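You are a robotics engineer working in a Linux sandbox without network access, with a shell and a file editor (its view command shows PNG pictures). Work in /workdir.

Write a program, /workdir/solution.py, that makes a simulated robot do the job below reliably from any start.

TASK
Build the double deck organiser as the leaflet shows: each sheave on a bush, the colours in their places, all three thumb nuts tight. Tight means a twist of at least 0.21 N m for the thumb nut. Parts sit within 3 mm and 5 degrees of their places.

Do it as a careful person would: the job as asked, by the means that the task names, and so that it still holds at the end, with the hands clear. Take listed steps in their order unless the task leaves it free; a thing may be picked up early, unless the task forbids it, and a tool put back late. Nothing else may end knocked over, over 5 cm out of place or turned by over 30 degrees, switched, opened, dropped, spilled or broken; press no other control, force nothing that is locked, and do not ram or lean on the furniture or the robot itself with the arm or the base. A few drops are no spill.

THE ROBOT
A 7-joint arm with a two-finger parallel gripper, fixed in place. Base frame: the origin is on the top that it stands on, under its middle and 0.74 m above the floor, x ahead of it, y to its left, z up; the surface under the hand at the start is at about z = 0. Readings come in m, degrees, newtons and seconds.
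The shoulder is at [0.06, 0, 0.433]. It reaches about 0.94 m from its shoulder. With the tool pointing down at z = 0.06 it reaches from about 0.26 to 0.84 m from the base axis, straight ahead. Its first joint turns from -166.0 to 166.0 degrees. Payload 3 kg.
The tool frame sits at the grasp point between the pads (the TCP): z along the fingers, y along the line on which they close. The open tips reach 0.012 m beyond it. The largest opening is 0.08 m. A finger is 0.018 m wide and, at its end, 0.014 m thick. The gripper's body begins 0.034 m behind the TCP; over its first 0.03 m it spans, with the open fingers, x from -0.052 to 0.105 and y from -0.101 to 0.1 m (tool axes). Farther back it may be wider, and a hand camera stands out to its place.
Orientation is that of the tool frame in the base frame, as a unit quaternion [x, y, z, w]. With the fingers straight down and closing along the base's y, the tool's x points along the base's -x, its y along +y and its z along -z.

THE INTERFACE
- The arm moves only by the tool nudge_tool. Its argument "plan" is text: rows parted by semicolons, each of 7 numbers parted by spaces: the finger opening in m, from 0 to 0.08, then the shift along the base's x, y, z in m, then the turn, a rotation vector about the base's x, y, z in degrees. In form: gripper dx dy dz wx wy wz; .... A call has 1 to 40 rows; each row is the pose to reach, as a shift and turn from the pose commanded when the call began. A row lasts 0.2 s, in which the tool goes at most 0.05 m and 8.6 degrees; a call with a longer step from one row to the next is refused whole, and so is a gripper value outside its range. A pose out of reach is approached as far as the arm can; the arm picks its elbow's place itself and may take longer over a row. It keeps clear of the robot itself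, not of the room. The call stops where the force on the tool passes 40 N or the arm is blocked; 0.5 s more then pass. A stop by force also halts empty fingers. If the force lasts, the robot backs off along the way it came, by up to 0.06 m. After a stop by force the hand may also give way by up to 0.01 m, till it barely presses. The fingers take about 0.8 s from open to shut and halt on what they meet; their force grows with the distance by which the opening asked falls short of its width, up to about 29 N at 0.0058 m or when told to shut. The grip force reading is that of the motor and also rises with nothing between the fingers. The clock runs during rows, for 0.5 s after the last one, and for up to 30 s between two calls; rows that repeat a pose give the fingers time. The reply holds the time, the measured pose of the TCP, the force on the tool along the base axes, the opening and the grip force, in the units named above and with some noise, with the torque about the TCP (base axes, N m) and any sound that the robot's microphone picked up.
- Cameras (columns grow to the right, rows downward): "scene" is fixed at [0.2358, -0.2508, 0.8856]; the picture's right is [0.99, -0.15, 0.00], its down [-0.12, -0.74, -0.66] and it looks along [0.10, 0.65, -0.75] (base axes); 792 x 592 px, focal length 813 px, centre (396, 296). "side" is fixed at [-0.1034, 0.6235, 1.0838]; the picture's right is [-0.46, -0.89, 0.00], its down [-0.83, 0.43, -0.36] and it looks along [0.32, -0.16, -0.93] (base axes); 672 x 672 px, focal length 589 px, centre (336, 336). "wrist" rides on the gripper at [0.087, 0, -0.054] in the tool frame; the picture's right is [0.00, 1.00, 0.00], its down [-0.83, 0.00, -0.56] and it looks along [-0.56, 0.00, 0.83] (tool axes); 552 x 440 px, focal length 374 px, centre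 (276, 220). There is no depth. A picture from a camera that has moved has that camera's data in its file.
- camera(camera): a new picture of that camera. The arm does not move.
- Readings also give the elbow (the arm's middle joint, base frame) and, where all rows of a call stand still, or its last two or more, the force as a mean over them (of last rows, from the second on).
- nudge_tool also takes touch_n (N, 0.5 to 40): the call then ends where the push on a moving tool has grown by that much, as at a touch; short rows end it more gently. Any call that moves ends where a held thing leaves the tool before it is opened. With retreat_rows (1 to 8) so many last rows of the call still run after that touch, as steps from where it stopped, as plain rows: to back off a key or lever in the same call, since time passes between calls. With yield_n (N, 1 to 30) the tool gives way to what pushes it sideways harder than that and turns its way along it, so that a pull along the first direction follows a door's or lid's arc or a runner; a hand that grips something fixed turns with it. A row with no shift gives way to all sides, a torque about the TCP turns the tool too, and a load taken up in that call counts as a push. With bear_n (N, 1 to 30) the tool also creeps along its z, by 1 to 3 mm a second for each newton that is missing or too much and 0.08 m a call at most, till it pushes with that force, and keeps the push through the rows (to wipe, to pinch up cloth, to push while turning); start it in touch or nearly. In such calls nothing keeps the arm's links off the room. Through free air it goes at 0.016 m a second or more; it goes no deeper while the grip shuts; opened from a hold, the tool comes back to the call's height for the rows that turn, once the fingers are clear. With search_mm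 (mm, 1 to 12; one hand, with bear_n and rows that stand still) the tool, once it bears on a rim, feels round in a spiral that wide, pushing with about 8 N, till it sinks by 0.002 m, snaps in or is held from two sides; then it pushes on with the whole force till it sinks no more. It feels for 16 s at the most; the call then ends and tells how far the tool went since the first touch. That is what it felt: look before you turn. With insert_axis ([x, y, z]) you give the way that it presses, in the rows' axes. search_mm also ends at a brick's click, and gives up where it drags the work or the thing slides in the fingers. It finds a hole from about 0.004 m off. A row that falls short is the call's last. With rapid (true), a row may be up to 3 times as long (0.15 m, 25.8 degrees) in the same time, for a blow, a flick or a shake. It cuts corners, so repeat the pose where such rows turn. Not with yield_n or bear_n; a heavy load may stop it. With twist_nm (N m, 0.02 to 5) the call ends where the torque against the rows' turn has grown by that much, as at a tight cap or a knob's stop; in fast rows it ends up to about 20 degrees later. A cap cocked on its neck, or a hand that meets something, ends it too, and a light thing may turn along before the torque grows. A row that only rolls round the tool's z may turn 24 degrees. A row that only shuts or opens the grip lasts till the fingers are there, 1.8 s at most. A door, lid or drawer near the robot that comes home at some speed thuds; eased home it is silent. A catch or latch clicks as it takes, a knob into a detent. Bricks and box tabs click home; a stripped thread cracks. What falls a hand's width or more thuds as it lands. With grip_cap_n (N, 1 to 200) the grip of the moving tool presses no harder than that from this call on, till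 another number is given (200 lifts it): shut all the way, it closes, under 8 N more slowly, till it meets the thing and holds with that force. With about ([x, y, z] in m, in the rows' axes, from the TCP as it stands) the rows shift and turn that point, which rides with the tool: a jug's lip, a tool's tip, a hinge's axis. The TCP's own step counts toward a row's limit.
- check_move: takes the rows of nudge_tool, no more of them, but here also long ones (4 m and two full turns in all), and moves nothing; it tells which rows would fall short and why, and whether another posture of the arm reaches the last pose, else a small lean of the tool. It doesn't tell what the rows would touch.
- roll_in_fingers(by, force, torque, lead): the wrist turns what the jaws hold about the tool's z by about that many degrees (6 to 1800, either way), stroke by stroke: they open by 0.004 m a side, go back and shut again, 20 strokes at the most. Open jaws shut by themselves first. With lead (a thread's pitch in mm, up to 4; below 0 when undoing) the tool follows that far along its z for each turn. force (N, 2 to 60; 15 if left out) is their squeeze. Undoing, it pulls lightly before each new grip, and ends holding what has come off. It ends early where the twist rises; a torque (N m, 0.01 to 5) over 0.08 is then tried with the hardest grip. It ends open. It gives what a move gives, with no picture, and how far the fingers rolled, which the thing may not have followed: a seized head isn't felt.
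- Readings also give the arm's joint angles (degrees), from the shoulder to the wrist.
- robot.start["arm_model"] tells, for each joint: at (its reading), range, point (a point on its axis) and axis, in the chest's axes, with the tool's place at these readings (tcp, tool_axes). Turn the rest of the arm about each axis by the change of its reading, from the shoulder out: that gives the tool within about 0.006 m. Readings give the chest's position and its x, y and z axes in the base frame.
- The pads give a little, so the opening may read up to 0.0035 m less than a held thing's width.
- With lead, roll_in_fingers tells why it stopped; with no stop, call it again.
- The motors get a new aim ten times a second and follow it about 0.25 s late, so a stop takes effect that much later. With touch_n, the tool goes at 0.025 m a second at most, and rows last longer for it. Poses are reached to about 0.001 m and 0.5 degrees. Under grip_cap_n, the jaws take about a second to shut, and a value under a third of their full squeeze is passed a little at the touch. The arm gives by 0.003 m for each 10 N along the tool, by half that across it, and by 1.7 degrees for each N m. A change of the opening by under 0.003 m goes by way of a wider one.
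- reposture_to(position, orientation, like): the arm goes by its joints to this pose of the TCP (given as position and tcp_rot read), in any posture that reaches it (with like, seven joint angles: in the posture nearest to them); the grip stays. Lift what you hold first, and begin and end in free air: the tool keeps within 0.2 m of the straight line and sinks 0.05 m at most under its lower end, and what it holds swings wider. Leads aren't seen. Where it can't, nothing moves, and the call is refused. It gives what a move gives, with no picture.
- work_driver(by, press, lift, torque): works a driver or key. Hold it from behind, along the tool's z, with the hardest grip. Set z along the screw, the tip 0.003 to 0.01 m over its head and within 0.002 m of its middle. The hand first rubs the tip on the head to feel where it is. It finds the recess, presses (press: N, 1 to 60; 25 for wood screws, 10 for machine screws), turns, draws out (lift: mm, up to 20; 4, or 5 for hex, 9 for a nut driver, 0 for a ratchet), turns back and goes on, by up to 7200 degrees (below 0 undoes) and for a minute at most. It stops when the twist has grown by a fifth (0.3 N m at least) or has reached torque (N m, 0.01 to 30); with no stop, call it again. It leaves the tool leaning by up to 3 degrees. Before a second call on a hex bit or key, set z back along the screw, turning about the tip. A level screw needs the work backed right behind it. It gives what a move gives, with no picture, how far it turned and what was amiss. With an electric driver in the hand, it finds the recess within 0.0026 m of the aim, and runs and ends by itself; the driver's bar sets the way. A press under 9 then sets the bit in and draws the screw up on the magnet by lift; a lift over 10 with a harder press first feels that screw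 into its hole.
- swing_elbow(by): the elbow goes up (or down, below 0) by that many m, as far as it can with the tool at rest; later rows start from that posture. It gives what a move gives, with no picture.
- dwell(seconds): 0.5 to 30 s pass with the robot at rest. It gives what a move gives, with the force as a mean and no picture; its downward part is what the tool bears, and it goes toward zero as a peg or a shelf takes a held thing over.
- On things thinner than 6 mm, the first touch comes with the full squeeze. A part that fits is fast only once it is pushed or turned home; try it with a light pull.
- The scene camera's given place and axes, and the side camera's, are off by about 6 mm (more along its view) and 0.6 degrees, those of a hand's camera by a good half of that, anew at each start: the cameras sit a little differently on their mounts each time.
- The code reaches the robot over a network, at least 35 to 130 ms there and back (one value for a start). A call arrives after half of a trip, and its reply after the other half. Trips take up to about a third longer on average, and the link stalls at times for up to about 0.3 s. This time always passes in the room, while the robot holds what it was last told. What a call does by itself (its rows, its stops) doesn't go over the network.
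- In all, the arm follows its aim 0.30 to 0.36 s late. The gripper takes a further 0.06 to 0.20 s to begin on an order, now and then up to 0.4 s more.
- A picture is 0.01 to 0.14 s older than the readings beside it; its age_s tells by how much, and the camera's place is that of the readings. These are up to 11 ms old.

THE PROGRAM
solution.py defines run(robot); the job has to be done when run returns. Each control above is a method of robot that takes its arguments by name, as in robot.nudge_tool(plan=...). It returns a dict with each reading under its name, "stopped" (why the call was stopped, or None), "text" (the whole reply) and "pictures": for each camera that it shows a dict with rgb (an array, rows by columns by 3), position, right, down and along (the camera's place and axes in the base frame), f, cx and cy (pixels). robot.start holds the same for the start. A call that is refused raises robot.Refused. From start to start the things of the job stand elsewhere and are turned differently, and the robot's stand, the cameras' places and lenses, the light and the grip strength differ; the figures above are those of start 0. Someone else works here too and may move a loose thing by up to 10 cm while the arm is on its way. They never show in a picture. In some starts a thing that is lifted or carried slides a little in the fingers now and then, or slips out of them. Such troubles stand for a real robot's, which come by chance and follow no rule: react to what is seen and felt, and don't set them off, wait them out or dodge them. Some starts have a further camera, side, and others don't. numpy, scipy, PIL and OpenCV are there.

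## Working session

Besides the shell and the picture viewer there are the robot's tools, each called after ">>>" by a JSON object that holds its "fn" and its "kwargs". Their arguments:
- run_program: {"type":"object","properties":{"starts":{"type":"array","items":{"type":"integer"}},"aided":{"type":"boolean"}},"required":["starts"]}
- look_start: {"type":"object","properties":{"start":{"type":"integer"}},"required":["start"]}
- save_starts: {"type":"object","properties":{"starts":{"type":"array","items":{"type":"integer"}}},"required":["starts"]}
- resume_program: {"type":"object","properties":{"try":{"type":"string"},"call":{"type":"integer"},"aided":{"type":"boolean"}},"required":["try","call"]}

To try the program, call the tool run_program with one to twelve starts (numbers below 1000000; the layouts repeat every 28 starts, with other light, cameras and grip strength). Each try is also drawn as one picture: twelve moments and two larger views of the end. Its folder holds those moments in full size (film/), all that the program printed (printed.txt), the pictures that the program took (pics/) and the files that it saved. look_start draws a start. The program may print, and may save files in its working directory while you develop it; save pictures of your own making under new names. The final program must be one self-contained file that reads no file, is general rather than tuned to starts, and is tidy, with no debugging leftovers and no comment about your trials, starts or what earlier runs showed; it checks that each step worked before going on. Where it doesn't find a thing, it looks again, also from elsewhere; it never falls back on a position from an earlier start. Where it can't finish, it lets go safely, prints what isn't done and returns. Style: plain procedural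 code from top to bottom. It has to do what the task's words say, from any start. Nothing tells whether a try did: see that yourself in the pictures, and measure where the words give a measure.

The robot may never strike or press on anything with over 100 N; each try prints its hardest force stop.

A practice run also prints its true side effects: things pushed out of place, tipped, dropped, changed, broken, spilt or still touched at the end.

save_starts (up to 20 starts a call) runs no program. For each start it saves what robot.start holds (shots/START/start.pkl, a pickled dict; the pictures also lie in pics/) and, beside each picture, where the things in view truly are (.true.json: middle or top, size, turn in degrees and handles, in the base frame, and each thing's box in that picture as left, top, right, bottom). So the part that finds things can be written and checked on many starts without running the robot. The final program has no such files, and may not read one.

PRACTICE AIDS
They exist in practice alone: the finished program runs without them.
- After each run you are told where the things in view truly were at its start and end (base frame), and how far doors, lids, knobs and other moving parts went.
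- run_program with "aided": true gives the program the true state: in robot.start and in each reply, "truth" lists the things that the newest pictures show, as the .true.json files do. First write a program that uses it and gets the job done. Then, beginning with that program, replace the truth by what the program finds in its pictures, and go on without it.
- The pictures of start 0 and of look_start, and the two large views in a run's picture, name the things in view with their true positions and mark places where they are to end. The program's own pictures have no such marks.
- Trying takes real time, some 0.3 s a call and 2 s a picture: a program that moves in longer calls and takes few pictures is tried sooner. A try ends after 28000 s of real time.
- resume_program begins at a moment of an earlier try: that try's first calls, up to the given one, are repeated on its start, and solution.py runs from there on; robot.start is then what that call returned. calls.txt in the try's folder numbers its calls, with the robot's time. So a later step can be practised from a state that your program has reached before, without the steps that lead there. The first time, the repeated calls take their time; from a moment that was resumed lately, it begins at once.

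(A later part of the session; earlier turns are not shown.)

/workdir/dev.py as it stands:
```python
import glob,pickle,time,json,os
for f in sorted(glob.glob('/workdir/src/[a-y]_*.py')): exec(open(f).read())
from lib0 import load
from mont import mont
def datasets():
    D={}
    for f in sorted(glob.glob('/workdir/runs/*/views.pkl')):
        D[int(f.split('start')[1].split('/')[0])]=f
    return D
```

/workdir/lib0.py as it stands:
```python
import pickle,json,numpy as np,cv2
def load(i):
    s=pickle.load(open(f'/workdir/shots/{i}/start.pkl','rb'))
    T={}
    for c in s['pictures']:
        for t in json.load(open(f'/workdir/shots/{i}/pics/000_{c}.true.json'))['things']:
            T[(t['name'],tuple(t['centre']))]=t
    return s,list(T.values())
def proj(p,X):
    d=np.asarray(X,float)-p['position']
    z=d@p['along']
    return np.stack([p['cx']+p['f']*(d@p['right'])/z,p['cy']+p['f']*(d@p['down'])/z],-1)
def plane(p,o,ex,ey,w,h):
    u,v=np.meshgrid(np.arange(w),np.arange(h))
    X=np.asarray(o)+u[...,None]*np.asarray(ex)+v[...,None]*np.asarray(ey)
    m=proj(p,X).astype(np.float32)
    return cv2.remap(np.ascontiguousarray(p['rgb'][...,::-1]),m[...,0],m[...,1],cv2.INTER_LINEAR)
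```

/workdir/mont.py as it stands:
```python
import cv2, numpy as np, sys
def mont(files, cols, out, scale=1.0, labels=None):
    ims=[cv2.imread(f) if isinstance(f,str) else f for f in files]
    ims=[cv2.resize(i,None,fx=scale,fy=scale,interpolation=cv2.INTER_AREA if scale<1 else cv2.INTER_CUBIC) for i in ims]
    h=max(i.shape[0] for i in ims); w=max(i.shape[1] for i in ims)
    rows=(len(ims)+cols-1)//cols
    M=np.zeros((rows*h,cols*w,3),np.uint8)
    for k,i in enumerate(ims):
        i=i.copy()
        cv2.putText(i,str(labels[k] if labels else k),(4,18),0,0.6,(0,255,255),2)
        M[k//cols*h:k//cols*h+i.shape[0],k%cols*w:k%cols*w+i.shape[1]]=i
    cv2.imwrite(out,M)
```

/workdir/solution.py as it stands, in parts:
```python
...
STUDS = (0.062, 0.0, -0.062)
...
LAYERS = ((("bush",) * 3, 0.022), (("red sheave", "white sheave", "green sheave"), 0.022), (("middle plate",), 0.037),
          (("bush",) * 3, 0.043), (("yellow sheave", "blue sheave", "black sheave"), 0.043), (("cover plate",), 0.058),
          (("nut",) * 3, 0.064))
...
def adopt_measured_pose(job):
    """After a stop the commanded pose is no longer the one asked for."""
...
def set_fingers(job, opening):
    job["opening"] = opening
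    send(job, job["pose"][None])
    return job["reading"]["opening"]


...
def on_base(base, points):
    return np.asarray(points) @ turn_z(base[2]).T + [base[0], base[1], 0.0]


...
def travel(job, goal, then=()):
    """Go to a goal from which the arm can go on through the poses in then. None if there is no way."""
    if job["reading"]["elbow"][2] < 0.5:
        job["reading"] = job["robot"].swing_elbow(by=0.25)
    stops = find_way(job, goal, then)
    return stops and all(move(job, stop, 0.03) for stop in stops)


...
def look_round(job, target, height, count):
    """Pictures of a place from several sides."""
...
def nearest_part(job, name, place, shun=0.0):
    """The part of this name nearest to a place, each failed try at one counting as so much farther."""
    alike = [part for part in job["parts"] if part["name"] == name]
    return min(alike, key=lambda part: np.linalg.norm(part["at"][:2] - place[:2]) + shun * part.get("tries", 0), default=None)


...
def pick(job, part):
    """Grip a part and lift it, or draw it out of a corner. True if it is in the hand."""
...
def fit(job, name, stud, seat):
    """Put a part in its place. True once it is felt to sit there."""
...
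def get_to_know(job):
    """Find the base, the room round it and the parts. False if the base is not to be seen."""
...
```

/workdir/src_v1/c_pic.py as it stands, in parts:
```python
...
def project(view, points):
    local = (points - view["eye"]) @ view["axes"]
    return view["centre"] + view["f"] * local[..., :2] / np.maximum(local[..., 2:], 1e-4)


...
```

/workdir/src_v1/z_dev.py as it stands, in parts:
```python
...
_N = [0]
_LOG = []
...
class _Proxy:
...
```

>>> {"fn": "run_program", "kwargs": {"starts": [6]}}

```text
start 6: the program ran to its end; ended at 124 s after 47 calls; force stops 0; side effects: none; picture: runs/018_start6/film.png
truly, at the start (base frame, m): axle bush middle [0.432, 0.535, 0.008], turned -130.0 degrees; red sheave middle [0.206, 0.277, 0.007], turned -77.0 degrees; axle bush middle [0.107, 0.358, 0.008], turned -75.0 degrees; white sheave middle [0.301, 0.257, 0.007], turned -112.0 degrees; axle bush middle [0.259, 0.342, 0.008], turned 44.0 degrees; green sheave middle [0.092, 0.263, 0.007], turned -60.0 degrees; middle plate middle [0.205, 0.475, 0.017], turned -91.0 degrees; axle bush middle [0.081, 0.675, 0.008], turned -147.0 degrees; yellow sheave middle [0.238, 0.165, 0.007], turned -47.0 degrees; axle bush middle [0.387, 0.599, 0.008], turned 68.0 degrees; blue sheave middle [0.417, 0.245, 0.007], turned 164.0 degrees; axle bush middle [0.173, 0.682, 0.008], turned 15.0 degrees; black sheave middle [0.037, 0.518, 0.007], turned 58.0 degrees; cover plate middle [0.279, 0.473, 0.017], turned -91.0 degrees; thumb nut middle [0.201, 0.624, 0.008], turned -48.0 degrees; thumb nut middle [0.442, 0.452, 0.008], turned 110.0 degrees
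truly, at the end (base frame, m): axle bush middle [0.432, 0.535, 0.008], turned -130.0 degrees; red sheave middle [0.206, 0.277, 0.007], turned -77.0 degrees; axle bush middle [0.107, 0.358, 0.008], turned -75.0 degrees; white sheave middle [0.301, 0.257, 0.007], turned -112.0 degrees; axle bush middle [0.259, 0.342, 0.008], turned 44.0 degrees; green sheave middle [0.092, 0.263, 0.007], turned -60.0 degrees; middle plate middle [0.205, 0.475, 0.017], turned -91.0 degrees; axle bush middle [0.081, 0.675, 0.008], turned -147.0 degrees; yellow sheave middle [0.238, 0.165, 0.007], turned -47.0 degrees; axle bush middle [0.387, 0.599, 0.008], turned 68.0 degrees; blue sheave middle [0.417, 0.245, 0.007], turned 164.0 degrees; axle bush middle [0.173, 0.682, 0.008], turned 15.0 degrees; black sheave middle [0.037, 0.518, 0.007], turned 58.0 degrees; cover plate middle [0.279, 0.473, 0.017], turned -91.0 degrees; thumb nut middle [0.442, 0.452, 0.008], turned 110.0 degrees; thumb nut middle [0.273, 0.642, 0.008], turned -109.0 degrees
```

```bash
cd /workdir; cat runs/018_start6/log.txt | cut -c1-900; python3 - <<'E'
import pickle
d=pickle.load(open('/workdir/runs/017_start4/d001_survey.pkl','rb'))
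print([p['at'].round(3) for p in d['found'] if p['kind']=='nut'])
E
```

```text
start 0.0 [0.2595, 0.3322, 0.3389] [-0.  0.] [56.7, -20.1, 2.4, 154.9, 1.1, 45.2, 58.1] el 0.7594 
go 0.45 52.00461468415503 0.3 0 0 True 3.1 [0.2773, 0.3541, 0.3] [52.  0.] [62.0, -10.1, -3.6, 152.0, -1.2, 38.2, 7.5] el 0.7584 
go 0.38 52.00461468415503 0.25 150 0 True 10.8 [0.2339, 0.2998, 0.2494] [202.   0.] [79.7, -14.0, -22.7, 165.6, -11.2, 27.8, -134.4] el 0.7588 
go 0.38 52.00461468415503 0.2 100 40 True 14.3 [0.2344, 0.2991, 0.2001] [152.  40.] [62.0, 4.1, 10.9, 156.2, -60.0, 47.9, -26.3] el 0.7437 
go 0.38 52.00461468415503 0.2 -80 -25 True 24.7 [0.2334, 0.2997, 0.1998] [-28. -25.] [-17.7, -23.0, 93.7, 164.1, -3.6, 20.2, 106.5] el 0.722 
go 0.33 52.00461468415503 0.2 -95 0 True 26.8 [0.2029, 0.2597, 0.1998] [-43.   0.] [19.2, -12.2, 52.8, 172.8, 34.1, 17.5, 81.3] el 0.7541 
  untw 28.2 [0.2027, 0.2598, 0.2] [-43.  -0.] [32.5, -10.2, 36.1, 173.7, 22.4, 15.8, 89.2] el 0.7558 
  untw 29.3 [0.2027, 0.2599, 0.2] [-43.   0.] [32.5, -10.2, 36.1, 173.7, 22.5, 15.8, 89.2] el 0.7558 
  untw 30.3 [0.2027, 0.2599, 0.2] [-43.   0.] [32.5, -10.2, 36.1, 173.7, 22.5, 15.8, 89.2] el 0.7558 
  untw 31.3 [0.2027, 0.2599, 0.2] [-43.   0.] [32.5, -10.2, 36.1, 173.7, 22.5, 15.8, 89.2] el 0.7558 
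  untw 32.2 [0.2027, 0.2599, 0.2] [-43.   0.] [32.5, -10.2, 36.1, 173.7, 22.5, 15.8, 89.2] el 0.7558 
  untw 33.2 [0.2027, 0.2599, 0.2] [-43.   0.] [32.5, -10.2, 36.1, 173.7, 22.5, 15.8, 89.2] el 0.7558 
clock: 33.2
position: [0.2027, 0.2599, 0.2]
tcp_rot: [0.365, 0.931, 0.0, 0.0]
force: [-0.4, -1.4, -0.1]
ft_torque: [0.01, 0.0, -0.01]
opening: 0.08
gripper_force: 0.0
joint angles: [32.5, -10.2, 36.1, 173.7, 22.5, 15.8, 89.2]
elbow: [0.0378, 0.0444, 0.7558]
chest position: [-0.0001, 0.0001, 0.433]
chest axes: [[1.0, 0.0, 0.0], [0.0, 1.0, 0.0], [0.0, 0.0, 1.0]]
go 0.38 52.00461468415503 0.2 170 0 False 46.2 [0.2338, 0.2996, 0.2] [222.   0.] [54.2, -2.2, 5.9, 165.6, 0.5, 16.8, -162.2] el 0.7535 
go 0.3 22.00461468415503 0.2 170 -25 True 48.8 [0.2784, 0.1117, 0.1995] [192. -25.] [36.1, -7.4, -12.3, 167.3, 5.1, 44.5, -172.2] el 0.7576 
go 0.3 62.00461468415503 0.2 -90 25 False 53.1 [0.254, 0.1592, 0.1996] [136. -12.] [-24.0, -43.0, 78.8, 173.7, 79.2, 55.7, -155.8] el 0.677 
go 0.55 52.00461468415503 0.25 -90 0 True 61.8 [0.3388, 0.4332, 0.2502] [-38.   0.] [-44.8, -55.1, 99.0, 128.9, 65.4, 62.6, 52.9] el 0.6 
  untw 63.2 [0.3385, 0.4332, 0.2504] [-38.  -0.] [-43.0, -73.0, 92.5, 127.9, 77.5, 77.5, 48.6] el 0.5228 
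  untw 64.2 [0.3386, 0.4331, 0.2504] [-38.  -0.] [-43.0, -72.9, 92.6, 127.9, 77.5, 77.5, 48.6] el 0.5216 
  untw 65.2 [0.3386, 0.4331, 0.2503] [-38.  -0.] [-43.0, -72.9, 92.6, 127.9, 77.5, 77.5, 48.6] el 0.5216 
  untw 66.2 [0.3386, 0.4331, 0.2504] [-38.  -0.] [-43.0, -72.9, 92.6, 127.9, 77.5, 77.5, 48.6] el 0.5216 
  untw 67.2 [0.3386, 0.4331, 0.2504] [-38.  -0.] [-43.0, -72.9, 92.6, 127.9, 77.5, 77.5, 48.6] el 0.5216 
  untw 68.1 [0.3386, 0.4331, 0.2504] [-38.  -0.] [-43.0, -72.9, 92.6, 127.9, 77.5, 77.5, 48.6] el 0.5216 
clock: 68.1
position: [0.3386, 0.4331, 0.2504]
tcp_rot: [0.323, 0.946, -0.002, 0.002]
force: [0.1, 0.0, 0.7]
ft_torque: [-0.02, -0.02, 0.03]
opening: 0.08
gripper_force: 0.1
joint angles: [-43.0, -72.9, 92.6, 127.9, 77.5, 77.5, 48.6]
elbow: [-0.1038, 0.271, 0.5216]
chest position: [-0.0001, 0.0001, 0.433]
chest axes: [[1.0, 0.0, 0.0], [0.0, 1.0, 0.0], [0.0, 0.0, 1.0]]
go 0.55 52.00461468415503 0.25 0 0 True 72.6 [0.3386, 0.4334, 0.2497] [52.  0.] [-43.7, -64.9, 95.4, 128.2, 72.7, 70.9, -39.9] el 0.5592 
twist 0.02 81.4 [0.3386, 0.4336, 0.2505] [40.  0.] [-43.4, -66.4, 94.7, 128.2, 73.6, 72.2, -28.1] el 0.5537 
twist 0.03 90.2 [0.3387, 0.4331, 0.2497] [28.  0.] [-43.5, -67.1, 94.6, 128.2, 74.1, 72.6, -16.2] el 0.5511 
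twist 0.05 99.1 [0.3387, 0.4336, 0.25] [16.  0.] [-43.3, -68.4, 94.1, 128.1, 75.0, 73.7, -4.5] el 0.5424 
twist 0.08 107.8 [0.3387, 0.4335, 0.2498] [4. 0.] [-43.3, -68.9, 94.0, 128.1, 75.4, 74.1, 7.4] el 0.5404 
[[0.03, -0.04, -0.02], [-0.01, 0.03, 0.05], [0.01, 0.01, -0.01], [-0.02, -0.01, -0.03], [-0.01, 0.02, -0.01], [-0.02, 0.0, -0.03]]
{'at': [56.72, -20.1, 2.35, 154.93, 1.14, 45.16, 58.11], 'range': [[-164.0, 164.0], [-99.0, 99.0], [-164.0, 164.0], [6.0, 174.0], [-164.0, 164.0], [-33.0, 179.0], [-209.0, 119.0]], 'point': [[0.06, 0.0, 0.0], [0.06, 0.0, 0.0], [0.0004, -0.0908, 0.2968], [0.0401, -0.0242, 0.3251], [0.2131, 0.2573, 0.1128], [0.2131, 0.2573, 0.1128], [0.2596, 0.332, 0.0058]], 'axis': [[0.0, 0.0, 1.0], [-0.836, 0.5487, 0.0], [-0.1886, -0.2873, 0.9391], [-0.8565, 0.516, -0.0141], [0.3744, 0.6021, -0.7052], [-0.8492, 0.5281, 0.0], [-0.0001, 0.0, -1.0]], 'slides': [False, False, False, False, False, False, False], 'tcp': [0.2596, 0.332, -0.0942], 'tool_axes': [[-1.0, -0.0003, 0.0001], [-0.0003, 1.0, 0.0], [-0.0001, 0.0, -1.0]]}
[array([0.277, 0.595, 0.   ]), array([0.252, 0.671, 0.   ]), array([0.513, 0.686, 0.   ])]
```

```bash
cd /workdir; cat > src/z_collect.py <<'E'


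def run(robot):
    _LOG.append(open("log.txt", "w"))
    robot = _Proxy(robot)
    steps = [(name, stud, seat) for names, seat in LAYERS for name, stud in zip(names, STUDS if len(names) == 3 else [0.0])]
    job = {"robot": robot, "reading": robot.start, "opening": 0.08, "mount": np.zeros(6), "steps": steps, "held": None, "lost": None}
    adopt_measured_pose(job)
    global trace
    full = trace
    get_to_know(job)
    trace = lambda job, tag, **k: full(job, tag, **{a: b for a, b in k.items() if a not in ("view", "views", "found", "part", "seen", "offset")})
    seed = int(abs(robot.start["joint angles"][0] * 10 + robot.start["joint angles"][6] * 130))
    rng = np.random.default_rng(seed)
    if seed % 2:
        for _ in range(6):
            if fit(job, *steps[0]): steps.pop(0)
    names = [s[0] for s in steps if s[0] not in ("middle plate", "cover plate")]
    rng.shuffle(names)
    names = names[:9]
    names.insert(int(rng.integers(0, 4)), "middle plate"); names.insert(int(rng.integers(5, 10)), "cover plate")
    for name in names:
        try:
            part = nearest_part(job, name, job["base"], 0.1)
            if not (part and pick(job, part)):
                job["held"] = None; continue
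            src = job["pose"][:3].copy()
            stud = on_base(job["base"], [0.0 if "plate" in name else rng.choice(STUDS), 0, 0.115])
            d = np.linalg.norm((src - stud)[:2])
            back = min(d, rng.choice([rng.uniform(0, 0.05), rng.uniform(0.02, 0.2)]))
            place = stud + (src - stud) * [1, 1, 0] / d * back
            yaw = job["pose"][3] + (rng.uniform(-15, 15) if "plate" in name else 0)
            tilt = rng.uniform(-25, 35) if rng.random() < 0.4 and "plate" not in name else 0.0
            if not travel(job, np.r_[place, yaw, tilt]): continue
            before = robot.truth
            job["held"] = None
            set_fingers(job, 0.08)
            far = look_round(job, place * [1, 1, 0], 0.32, 3)
            key = {"bush": "axle bush", "nut": "thumb nut"}.get(name, name)
            known = [p["at"] for p in job["parts"]] + job.setdefault("dropped", []) + [on_base(job["base"], [s, 0, 0]) for s in STUDS if seed % 2 and name == "bush"]
            cand = [t for t in robot.truth if t["name"] == key and ("plate" in name or "sheave" in name or not any(np.linalg.norm(np.subtract(t["centre"], k)[:2]) < 0.008 for k in known))]
            t = min(cand, key=lambda t: np.linalg.norm(np.subtract(t["centre"], place))) if cand else None
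            near = []
            if t:
                c = np.array(t["centre"]); job["dropped"].append(c)
                odd = min(t["tilt"], 180 - t["tilt"]) > 2 or c[2] > 0.01
                if odd: near = look_round(job, c * [1, 1, 0], 0.18 + c[2], 3)
            full(job, "drop", name=name, views=[far, near], found=job["parts"], true=t, place=np.round(place, 3))
            _pickle.dump({"built": job["built"], "racks": job["racks"], "dropped": job["dropped"]}, open(f"d{_N[0]:03d}_state.pkl", "wb"))
        except robot.Refused as e:
            print("refused", e)
E
cat src/[a-y]_*.py src/z_dev.py src/z_collect.py > solution.py; python3 -m pyflakes solution.py
```

```text
python3.13: No module named pyflakes
```

>>> {"fn": "run_program", "kwargs": {"starts": [8,10,11,12,17,18,22,24], "aided": true}}

```text
start 8: the program ran to its end; ended at 550 s after 397 calls; force stops 0; side effects: none; picture: runs/019_start8/film.png
truly, at the start (base frame, m): axle bush middle [0.444, 0.465, 0.008], turned 170.0 degrees; red sheave middle [0.25, 0.264, 0.007], turned 129.0 degrees; axle bush middle [0.26, 0.578, 0.008], turned 171.0 degrees; white sheave middle [0.372, 0.166, 0.007], turned 31.0 degrees; axle bush middle [0.329, 0.574, 0.008], turned 12.0 degrees; green sheave middle [0.194, 0.163, 0.007], turned -23.0 degrees; middle plate middle [0.198, 0.448, 0.017], turned -96.0 degrees; axle bush middle [0.405, 0.691, 0.008], turned 126.0 degrees; yellow sheave middle [0.103, 0.347, 0.007], turned 122.0 degrees; axle bush middle [0.264, 0.67, 0.008], turned 125.0 degrees; blue sheave middle [0.336, 0.277, 0.007], turned 22.0 degrees; axle bush middle [0.347, 0.648, 0.008], turned -76.0 degrees; black sheave middle [0.101, 0.458, 0.007],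 turned -40.0 degrees; cover plate middle [0.271, 0.44, 0.017], turned -96.0 degrees; thumb nut middle [0.143, 0.577, 0.008], turned -86.0 degrees; thumb nut middle [0.056, 0.559, 0.008], turned 67.0 degrees
truly, at the end (base frame, m): axle bush middle [0.394, 0.435, 0.03], turned 168.0 degrees; red sheave middle [0.283, 0.346, 0.021], turned 62.0 degrees; axle bush middle [0.363, 0.384, 0.03], turned 170.0 degrees; white sheave middle [0.377, 0.225, 0.015], turned 31.0 degrees; axle bush middle [0.35, 0.74, 0.009], turned -91.0 degrees; green sheave middle [0.194, 0.163, 0.007], turned -23.0 degrees; middle plate middle [0.198, 0.448, 0.017], turned -96.0 degrees; axle bush middle [0.405, 0.691, 0.008], turned 126.0 degrees; yellow sheave middle [0.223, 0.381, 0.027], turned 117.0 degrees; axle bush middle [0.264, 0.67, 0.008], turned 125.0 degrees; blue sheave middle [0.339, 0.249, 0.007], turned 169.0 degrees; axle bush middle [0.351, 0.625, 0.01], turned -149.0 degrees; black sheave middle [0.101, 0.458, 0.007], turned -40.0 degrees; cover plate middle [0.271, 0.44, 0.017], turned -97.0 degrees; thumb nut middle [0.323, 0.438, 0.015], turned -105.0 degrees; thumb nut middle [0.056, 0.559, 0.008], turned 67.0 degrees
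the middle plate left the fingers

start 10: the program ran to its end; ended at 854 s after 543 calls; force stops 0; side effects: none; picture: runs/019_start10/film.png
truly, at the start (base frame, m): axle bush middle [0.071, 0.66, 0.008], turned -132.0 degrees; red sheave middle [0.191, 0.252, 0.007], turned 32.0 degrees; axle bush middle [0.214, 0.151, 0.008], turned 5.0 degrees; white sheave middle [0.306, 0.172, 0.007], turned 141.0 degrees; axle bush middle [0.392, 0.357, 0.008], turned -22.0 degrees; green sheave middle [0.109, 0.269, 0.007], turned -179.0 degrees; middle plate middle [0.138, 0.425, 0.017], turned -90.0 degrees; axle bush middle [0.389, 0.534, 0.008], turned -47.0 degrees; yellow sheave middle [0.047, 0.36, 0.007], turned -170.0 degrees; axle bush middle [0.27, 0.437, 0.008], turned 100.0 degrees; blue sheave middle [0.331, 0.252, 0.007], turned -11.0 degrees; axle bush middle [0.173, 0.652, 0.008], turned 28.0 degrees; black sheave middle [-0.008, 0.509, 0.007], turned 120.0 degrees; cover plate middle [0.212, 0.425, 0.017], turned -90.0 degrees; thumb nut middle [0.07, 0.489, 0.008], turned 162.0 degrees; thumb nut middle [0.321, 0.694, 0.008], turned 4.0 degrees
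truly, at the end (base frame, m): axle bush middle [0.071, 0.66, 0.008], turned -132.0 degrees; red sheave middle [0.324, 0.487, 0.029], turned -79.0 degrees; axle bush middle [0.231, 0.179, 0.008], turned 6.0 degrees; white sheave middle [0.325, 0.426, 0.029], turned 154.0 degrees; axle bush middle [0.325, 0.426, 0.03], turned 59.0 degrees; green sheave middle [0.326, 0.363, 0.029], turned 50.0 degrees; middle plate middle [0.269, 0.455, 0.018], turned -91.0 degrees; axle bush middle [0.325, 0.363, 0.03], turned 33.0 degrees; yellow sheave middle [0.251, 0.451, 0.007], turned -171.0 degrees; axle bush middle [0.325, 0.487, 0.03], turned 9.0 degrees; blue sheave middle [0.331, 0.253, 0.007], turned -10.0 degrees; axle bush middle [0.211, 0.378, 0.01], turned 178.0 degrees; black sheave middle [0.332, 0.453, 0.091], turned 105.0 degrees; cover plate middle [0.323, 0.424, 0.081], turned -100.0 degrees; thumb nut middle [0.295, 0.386, 0.03], turned 161.0 degrees; thumb nut middle [0.321, 0.694, 0.008], turned 4.0 degrees

start 11: the program ran to its end; ended at 876 s after 559 calls; force stops 0; side effects: none; picture: runs/019_start11/film.png
truly, at the start (base frame, m): axle bush middle [0.402, 0.59, 0.008], turned 12.0 degrees; red sheave middle [0.272, 0.294, 0.007], turned -93.0 degrees; axle bush middle [0.111, 0.591, 0.008], turned -163.0 degrees; white sheave middle [0.369, 0.201, 0.007], turned 178.0 degrees; axle bush middle [0.433, 0.651, 0.008], turned -138.0 degrees; green sheave middle [0.089, 0.253, 0.007], turned 8.0 degrees; middle plate middle [0.187, 0.449, 0.017], turned -88.0 degrees; axle bush middle [0.294, 0.593, 0.008], turned -28.0 degrees; yellow sheave middle [0.237, 0.158, 0.007], turned -92.0 degrees; axle bush middle [0.216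, 0.652, 0.008], turned 118.0 degrees; blue sheave middle [0.351, 0.272, 0.007], turned 94.0 degrees; axle bush middle [0.028, 0.589, 0.008], turned 45.0 degrees; black sheave middle [0.172, 0.271, 0.007], turned -99.0 degrees; cover plate middle [0.261, 0.452, 0.017], turned -88.0 degrees; thumb nut middle [0.076, 0.372, 0.008], turned -22.0 degrees; thumb nut middle [0.43, 0.49, 0.008], turned 21.0 degrees
truly, at the end (base frame, m): axle bush middle [0.375, 0.487, 0.03], turned -37.0 degrees; red sheave middle [0.376, 0.487, 0.029], turned -125.0 degrees; axle bush middle [0.362, 0.376, 0.044], turned -163.0 degrees; white sheave middle [0.376, 0.425, 0.029], turned -33.0 degrees; axle bush middle [0.375, 0.425, 0.03], turned -168.0 degrees; green sheave middle [0.376, 0.363, 0.029], turned 37.0 degrees; middle plate middle [0.312, 0.412, 0.003], turned -89.0 degrees; axle bush middle [0.292, 0.536, 0.01], turned -91.0 degrees; yellow sheave middle [0.288, 0.484, 0.022], turned -112.0 degrees; axle bush middle [0.376, 0.363, 0.03], turned 89.0 degrees; blue sheave middle [0.347, 0.202, 0.007], turned -112.0 degrees; axle bush middle [0.31, 0.389, 0.014], turned 135.0 degrees; black sheave middle [0.309, 0.439, 0.013], turned -78.0 degrees; cover plate middle [0.256, 0.451, 0.017], turned -85.0 degrees; thumb nut middle [0.257, 0.441, 0.028], turned -22.0 degrees; thumb nut middle [0.43, 0.49, 0.008], turned 21.0 degrees

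start 12: the program ran to its end; ended at 529 s after 372 calls; force stops 0; side effects: none; picture: runs/019_start12/film.png
truly, at the start (base frame, m): axle bush middle [0.321, 0.343, 0.008], turned -148.0 degrees; red sheave middle [0.344, 0.184, 0.007], turned 141.0 degrees; axle bush middle [0.412, 0.671, 0.008], turned 177.0 degrees; white sheave middle [0.361, 0.268, 0.007], turned -5.0 degrees; axle bush middle [0.176, 0.684, 0.008], turned -56.0 degrees; green sheave middle [0.047, 0.353, 0.007], turned -117.0 degrees; middle plate middle [0.187, 0.428, 0.017], turned -88.0 degrees; axle bush middle [0.386, 0.6, 0.008], turned -3.0 degrees; yellow sheave middle [0.225, 0.158, 0.007], turned 65.0 degrees; axle bush middle [0.262, 0.558, 0.008], turned -72.0 degrees; blue sheave middle [0.428, 0.227, 0.007], turned 178.0 degrees; axle bush middle [0.214, 0.577, 0.008], turned 5.0 degrees; black sheave middle [0.262, 0.286, 0.007], turned -99.0 degrees; cover plate middle [0.26, 0.43, 0.017], turned -88.0 degrees; thumb nut middle [0.082, 0.626, 0.008], turned -65.0 degrees; thumb nut middle [0.16, 0.56, 0.008], turned -83.0 degrees
truly, at the end (base frame, m): axle bush middle [0.321, 0.344, 0.008], turned -148.0 degrees; red sheave middle [0.397, 0.294, 0.018], turned 171.0 degrees; axle bush middle [0.412, 0.671, 0.008], turned 177.0 degrees; white sheave middle [0.358, 0.263, 0.007], turned -6.0 degrees; axle bush middle [0.176, 0.684, 0.008], turned -56.0 degrees; green sheave middle [0.047, 0.353, 0.007], turned -117.0 degrees; middle plate middle [0.218, 0.427, 0.017], turned -88.0 degrees; axle bush middle [0.459, 0.426, 0.008], turned 50.0 degrees; yellow sheave middle [0.31, 0.303, 0.007], turned 149.0 degrees; axle bush middle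 [0.262, 0.558, 0.008], turned -73.0 degrees; blue sheave middle [0.428, 0.227, 0.007], turned 178.0 degrees; axle bush middle [0.29, 0.461, 0.01], turned -107.0 degrees; black sheave middle [0.262, 0.286, 0.007], turned -99.0 degrees; cover plate middle [0.261, 0.43, 0.017], turned -88.0 degrees; thumb nut middle [0.355, 0.439, 0.03], turned -65.0 degrees; thumb nut middle [0.186, 0.245, 0.008], turned 14.0 degrees
the nut left the fingers

start 17: the program ran to its end; ended at 851 s after 617 calls; force stops 0; side effects: none; picture: runs/019_start17/film.png
truly, at the start (base frame, m): axle bush middle [0.121, 0.551, 0.008], turned -33.0 degrees; red sheave middle [0.039, 0.486, 0.007], turned 0.0 degrees; axle bush middle [0.431, 0.662, 0.008], turned 106.0 degrees; white sheave middle [0.469, 0.136, 0.007], turned -58.0 degrees; axle bush middle [0.204, 0.219, 0.008], turned 133.0 degrees; green sheave middle [0.083, 0.309, 0.007], turned -156.0 degrees; middle plate middle [0.193, 0.473, 0.017], turned -84.0 degrees; axle bush middle [0.37, 0.64, 0.008], turned -4.0 degrees; yellow sheave middle [0.269, 0.297, 0.007], turned 38.0 degrees; axle bush middle [0.289, 0.678, 0.008], turned -63.0 degrees; blue sheave middle [0.378, 0.226, 0.007], turned -147.0 degrees; axle bush middle [0.169, 0.638, 0.008], turned 2.0 degrees; black sheave middle [0.276, 0.179, 0.007], turned -131.0 degrees; cover plate middle [0.266, 0.481, 0.017], turned -84.0 degrees; thumb nut middle [0.05, 0.597, 0.008], turned -26.0 degrees; thumb nut middle [0.361, 0.593, 0.008], turned -122.0 degrees
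truly, at the end (base frame, m): axle bush middle [0.151, 0.519, 0.01], turned -59.0 degrees; red sheave middle [0.375, 0.487, 0.029], turned 0.0 degrees; axle bush middle [0.375, 0.425, 0.03], turned 88.0 degrees; white sheave middle [0.376, 0.425, 0.029], turned -41.0 degrees; axle bush middle [0.214, 0.281, 0.01], turned -117.0 degrees; green sheave middle [0.376, 0.363, 0.029], turned 71.0 degrees; middle plate middle [0.289, 0.442, 0.015], turned -75.0 degrees; axle bush middle [0.375, 0.488, 0.03], turned -8.0 degrees; yellow sheave middle [0.322, 0.32, 0.017], turned 45.0 degrees; axle bush middle [0.375, 0.363, 0.03], turned -44.0 degrees; blue sheave middle [0.389, 0.458, 0.044], turned 139.0 degrees; axle bush middle [0.375, 0.425, 0.045], turned -3.0 degrees; black sheave middle [0.276, 0.179, 0.007], turned -131.0 degrees; cover plate middle [0.314, 0.441, 0.003], turned -90.0 degrees; thumb nut middle [0.32, 0.427, 0.02], turned -62.0 degrees; thumb nut middle [0.206, 0.735, 0.014], turned -41.0 degrees

start 18: the program ran to its end; ended at 563 s after 429 calls; force stops 0; side effects: none; picture: runs/019_start18/film.png
truly, at the start (base frame, m): axle bush middle [0.058, 0.574, 0.008], turned 108.0 degrees; red sheave middle [0.234, 0.255, 0.007], turned 19.0 degrees; axle bush middle [0.328, 0.7, 0.008], turned -93.0 degrees; white sheave middle [0.475, 0.158, 0.007], turned 122.0 degrees; axle bush middle [0.071, 0.67, 0.008], turned 123.0 degrees; green sheave middle [0.082, 0.384, 0.007], turned 152.0 degrees; middle plate middle [0.188, 0.425, 0.017], turned -90.0 degrees; axle bush middle [0.341, 0.621, 0.008], turned 19.0 degrees; yellow sheave middle [0.317, 0.215, 0.007], turned -162.0 degrees; axle bush middle [0.316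, 0.386, 0.008], turned -98.0 degrees; blue sheave middle [0.421, 0.27, 0.007], turned 59.0 degrees; axle bush middle [0.155, 0.589, 0.008], turned 7.0 degrees; black sheave middle [0.086, 0.471, 0.007], turned -40.0 degrees; cover plate middle [0.262, 0.425, 0.017], turned -90.0 degrees; thumb nut middle [0.43, 0.404, 0.008], turned -29.0 degrees; thumb nut middle [0.329, 0.564, 0.008], turned -45.0 degrees
truly, at the end (base frame, m): axle bush middle [0.058, 0.574, 0.008], turned 108.0 degrees; red sheave middle [0.309, 0.378, 0.015], turned 0.0 degrees; axle bush middle [0.328, 0.7, 0.008], turned -93.0 degrees; white sheave middle [0.475, 0.158, 0.007], turned 122.0 degrees; axle bush middle [0.071, 0.67, 0.008], turned 123.0 degrees; green sheave middle [0.082, 0.384, 0.007], turned 152.0 degrees; middle plate middle [0.216, 0.425, 0.017], turned -89.0 degrees; axle bush middle [0.256, 0.551, 0.008], turned 103.0 degrees; yellow sheave middle [0.36, 0.392, 0.029], turned -166.0 degrees; axle bush middle [0.29, 0.442, 0.01], turned 93.0 degrees; blue sheave middle [0.314, 0.328, 0.016], turned 24.0 degrees; axle bush middle [0.287, 0.409, 0.01], turned 96.0 degrees; black sheave middle [0.086, 0.471, 0.007], turned -40.0 degrees; cover plate middle [0.259, 0.425, 0.017], turned -91.0 degrees; thumb nut middle [0.436, 0.384, 0.014], turned -95.0 degrees; thumb nut middle [0.357, 0.517, 0.03], turned -45.0 degrees

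start 22: the program ran to its end; ended at 742 s after 513 calls; force stops 0; side effects: none; picture: runs/019_start22/film.png
truly, at the start (base frame, m): axle bush middle [0.131, 0.282, 0.008], turned 108.0 degrees; red sheave middle [0.082, 0.419, 0.007], turned 98.0 degrees; axle bush middle [0.176, 0.677, 0.008], turned 177.0 degrees; white sheave middle [0.47, 0.133, 0.007], turned -54.0 degrees; axle bush middle [0.181, 0.623, 0.008], turned -174.0 degrees; green sheave middle [0.415, 0.246, 0.007], turned 168.0 degrees; middle plate middle [0.188, 0.425, 0.017], turned -90.0 degrees; axle bush middle [0.335, 0.59, 0.008], turned -120.0 degrees; yellow sheave middle [0.264, 0.27, 0.007], turned 95.0 degrees; axle bush middle [0.12, 0.627, 0.008], turned 122.0 degrees; blue sheave middle [0.356, 0.165, 0.007], turned -141.0 degrees; axle bush middle [0.321, 0.371, 0.008], turned 15.0 degrees; black sheave middle [0.185, 0.27, 0.007], turned -90.0 degrees; cover plate middle [0.262, 0.425, 0.017], turned -90.0 degrees; thumb nut middle [0.229, 0.556, 0.008], turned -117.0 degrees; thumb nut middle [0.255, 0.645, 0.008], turned 29.0 degrees
truly, at the end (base frame, m): axle bush middle [0.294, 0.445, 0.01], turned 89.0 degrees; red sheave middle [0.376, 0.487, 0.029], turned 98.0 degrees; axle bush middle [0.176, 0.677, 0.008], turned 177.0 degrees; white sheave middle [0.375, 0.425, 0.029], turned -139.0 degrees; axle bush middle [0.375, 0.363, 0.03], turned -174.0 degrees; green sheave middle [0.376, 0.362, 0.029], turned -157.0 degrees; middle plate middle [0.261, 0.425, 0.023], turned -89.0 degrees; axle bush middle [0.375, 0.424, 0.03], turned -120.0 degrees; yellow sheave middle [0.33, 0.37, 0.023], turned 63.0 degrees; axle bush middle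 [0.12, 0.627, 0.008], turned 122.0 degrees; blue sheave middle [0.356, 0.166, 0.007], turned -129.0 degrees; axle bush middle [0.375, 0.487, 0.03], turned -74.0 degrees; black sheave middle [0.311, 0.369, 0.023], turned -88.0 degrees; cover plate middle [0.26, 0.425, 0.017], turned -90.0 degrees; thumb nut middle [0.293, 0.401, 0.008], turned -106.0 degrees; thumb nut middle [0.255, 0.645, 0.008], turned 29.0 degrees
the white sheave left the fingers
the blue sheave left the fingers

start 24: the program ran to its end; ended at 466 s after 308 calls; force stops 0; side effects: none; picture: runs/019_start24/film.png
truly, at the start (base frame, m): axle bush middle [0.082, 0.609, 0.008], turned 115.0 degrees; red sheave middle [0.216, 0.193, 0.007], turned -78.0 degrees; axle bush middle [0.323, 0.494, 0.008], turned 128.0 degrees; white sheave middle [0.444, 0.147, 0.007], turned 152.0 degrees; axle bush middle [0.432, 0.279, 0.008], turned -18.0 degrees; green sheave middle [0.071, 0.373, 0.007], turned 50.0 degrees; middle plate middle [0.188, 0.425, 0.017], turned -90.0 degrees; axle bush middle [0.237, 0.579, 0.008], turned 39.0 degrees; yellow sheave middle [0.322, 0.151, 0.007], turned -90.0 degrees; axle bush middle [0.027, 0.519, 0.008], turned 34.0 degrees; blue sheave middle [0.366, 0.231, 0.007], turned 0.0 degrees; axle bush middle [0.435, 0.604, 0.008], turned -3.0 degrees; black sheave middle [0.262, 0.278, 0.007], turned -57.0 degrees; cover plate middle [0.262, 0.425, 0.017], turned -90.0 degrees; thumb nut middle [0.155, 0.568, 0.008], turned 26.0 degrees; thumb nut middle [0.285, 0.663, 0.008], turned 89.0 degrees
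truly, at the end (base frame, m): axle bush middle [0.082, 0.609, 0.008], turned 115.0 degrees; red sheave middle [0.213, 0.192, 0.007], turned -78.0 degrees; axle bush middle [0.323, 0.494, 0.008], turned 128.0 degrees; white sheave middle [0.444, 0.147, 0.007], turned 152.0 degrees; axle bush middle [0.423, 0.335, 0.023], turned -18.0 degrees; green sheave middle [0.312, 0.413, 0.021], turned 120.0 degrees; middle plate middle [0.278, 0.426, 0.023], turned -103.0 degrees; axle bush middle [0.237, 0.579, 0.008], turned 39.0 degrees; yellow sheave middle [0.325, 0.301, 0.017], turned 105.0 degrees; axle bush middle [0.027, 0.519, 0.008], turned 34.0 degrees; blue sheave middle [0.264, 0.207, 0.025], turned 20.0 degrees; axle bush middle [0.435, 0.604, 0.008], turned -3.0 degrees; black sheave middle [0.262, 0.278, 0.007], turned -57.0 degrees; cover plate middle [0.262, 0.425, 0.017], turned -90.0 degrees; thumb nut middle [0.155, 0.568, 0.008], turned 26.0 degrees; thumb nut middle [0.28, 0.565, 0.012], turned 97.0 degrees
the nut left the fingers
```

```bash
cd /workdir; cat > t9.py <<'E'
import sys,pickle,glob,numpy as np,cv2
from dev import *
np.set_printoptions(suppress=True,precision=3)
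ims=[];lab=[];n=0;cases=[]
for f in sorted(glob.glob('runs/019_start*/d*_drop.pkl')):
    d=pickle.load(open(f,'rb')); t=d['true']; n+=1
    if t is None: print(f[9:],d['name'],'NOT SEEN',d['place']); continue
    far,near=d['views']
    if near:
        v=near[0]; p=project(v,np.array(t['centre'])).astype(int)
        r=150 if 'plate' in d['name'] else 80
        im=cv2.copyMakeBorder(v['rgb'][...,::-1],200,200,200,200,0)[p[1]+200-r:p[1]+200+r,p[0]+200-r:p[0]+200+r]
        ims.append(cv2.resize(im,(170,170),interpolation=cv2.INTER_AREA)); lab.append(f"{len(cases)} {d['name'][:6]} {t['tilt']}"); cases.append(f)
print(n,len(cases)); pickle.dump(cases,open('v/cases.pkl','wb'))
mont(ims,9,'v/m.png',1.0,lab)
E
python3 t9.py
```

```text
start10/d066_drop.pkl nut NOT SEEN [0.269 0.593 0.115]
start17/d061_drop.pkl nut NOT SEEN [0.33  0.456 0.115]
start17/d073_drop.pkl bush NOT SEEN [0.374 0.427 0.115]
start18/d027_drop.pkl bush NOT SEEN [0.255 0.55  0.115]
start22/d065_drop.pkl nut NOT SEEN [0.382 0.573 0.115]
65 47
```

View /workdir/v/m.png

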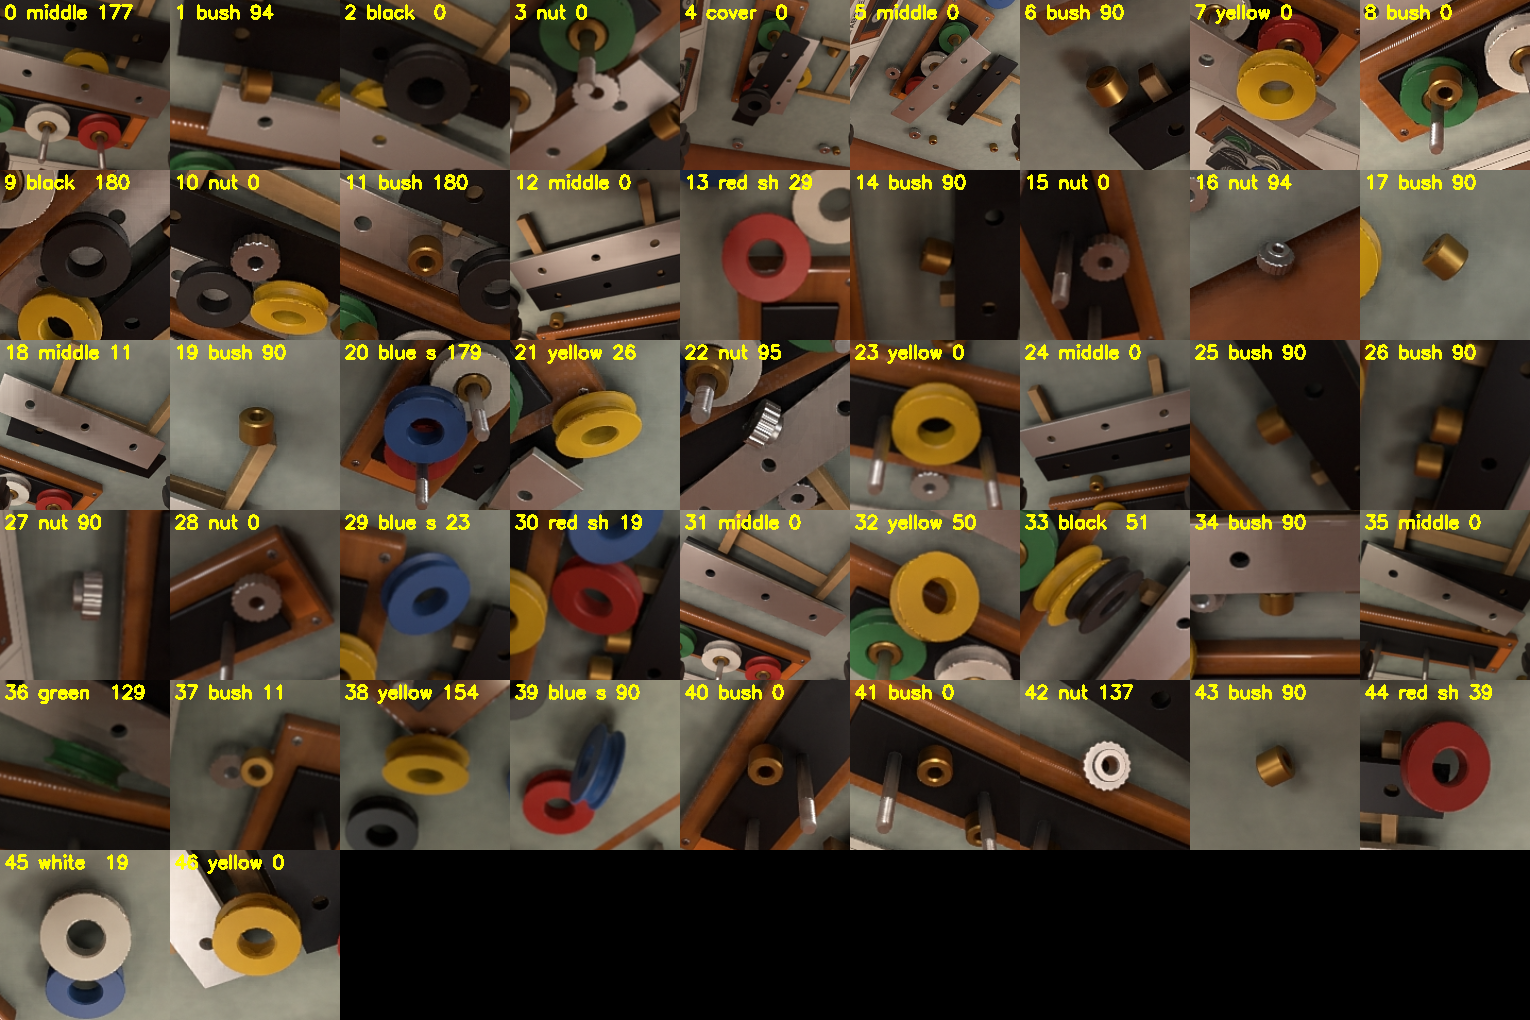

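```bash
cd /workdir; cat > t.py <<'E'
from dev import *
cases=pickle.load(open('v/cases.pkl','rb'))
ims=[];lab=[]
for k in (27,42,22):
    d=pickle.load(open(cases[k],'rb')); t=d['true']; print(t)
    for v in d['views'][1]:
        c=np.array(t['centre']); p=project(v,c).astype(int); r=40
        ims.append(cv2.resize(v['rgb'][p[1]-r:p[1]+r,p[0]-r:p[0]+r,::-1],None,fx=4,fy=4,interpolation=cv2.INTER_CUBIC)); lab.append(f"{k} {4*v['f']/((c-v['eye'])@v['axes'][:,2])/1000:.2f}px/mm")
for f in ('runs/017_start7/d119_close.pkl','runs/017_start7/d129_close.pkl','runs/017_start7/d115_close.pkl'):
    d=pickle.load(open(f,'rb')); v=d['views'][0][0]; c=d['part']['at']+[0,0,.008]; p=project(v,c).astype(int); r=55
    ims.append(cv2.resize(v['rgb'][p[1]-r:p[1]+r,p[0]-r:p[0]+r,::-1],(320,320),interpolation=cv2.INTER_CUBIC)); lab.append(f"{320/110*v['f']/((c-v['eye'])@v['axes'][:,2])/1000:.2f}px/mm")
mont(ims,4,'v/m.png',1.0,lab)
E
python3 t.py
```

```text
{'name': 'thumb nut', 'centre': [0.436, 0.384, 0.014], 'size': [0.028, 0.028, 0.015], 'yaw': -95.0, 'tilt': 90, 'foot_top_z': [-0.002, 0.03]}
{'name': 'thumb nut', 'centre': [0.323, 0.438, 0.015], 'size': [0.028, 0.028, 0.015], 'yaw': -105.0, 'tilt': 137, 'foot_top_z': [-0.003, 0.033]}
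{'name': 'thumb nut', 'centre': [0.32, 0.427, 0.02], 'size': [0.028, 0.028, 0.015], 'yaw': -62.0, 'tilt': 95, 'foot_top_z': [0.002, 0.039]}
```

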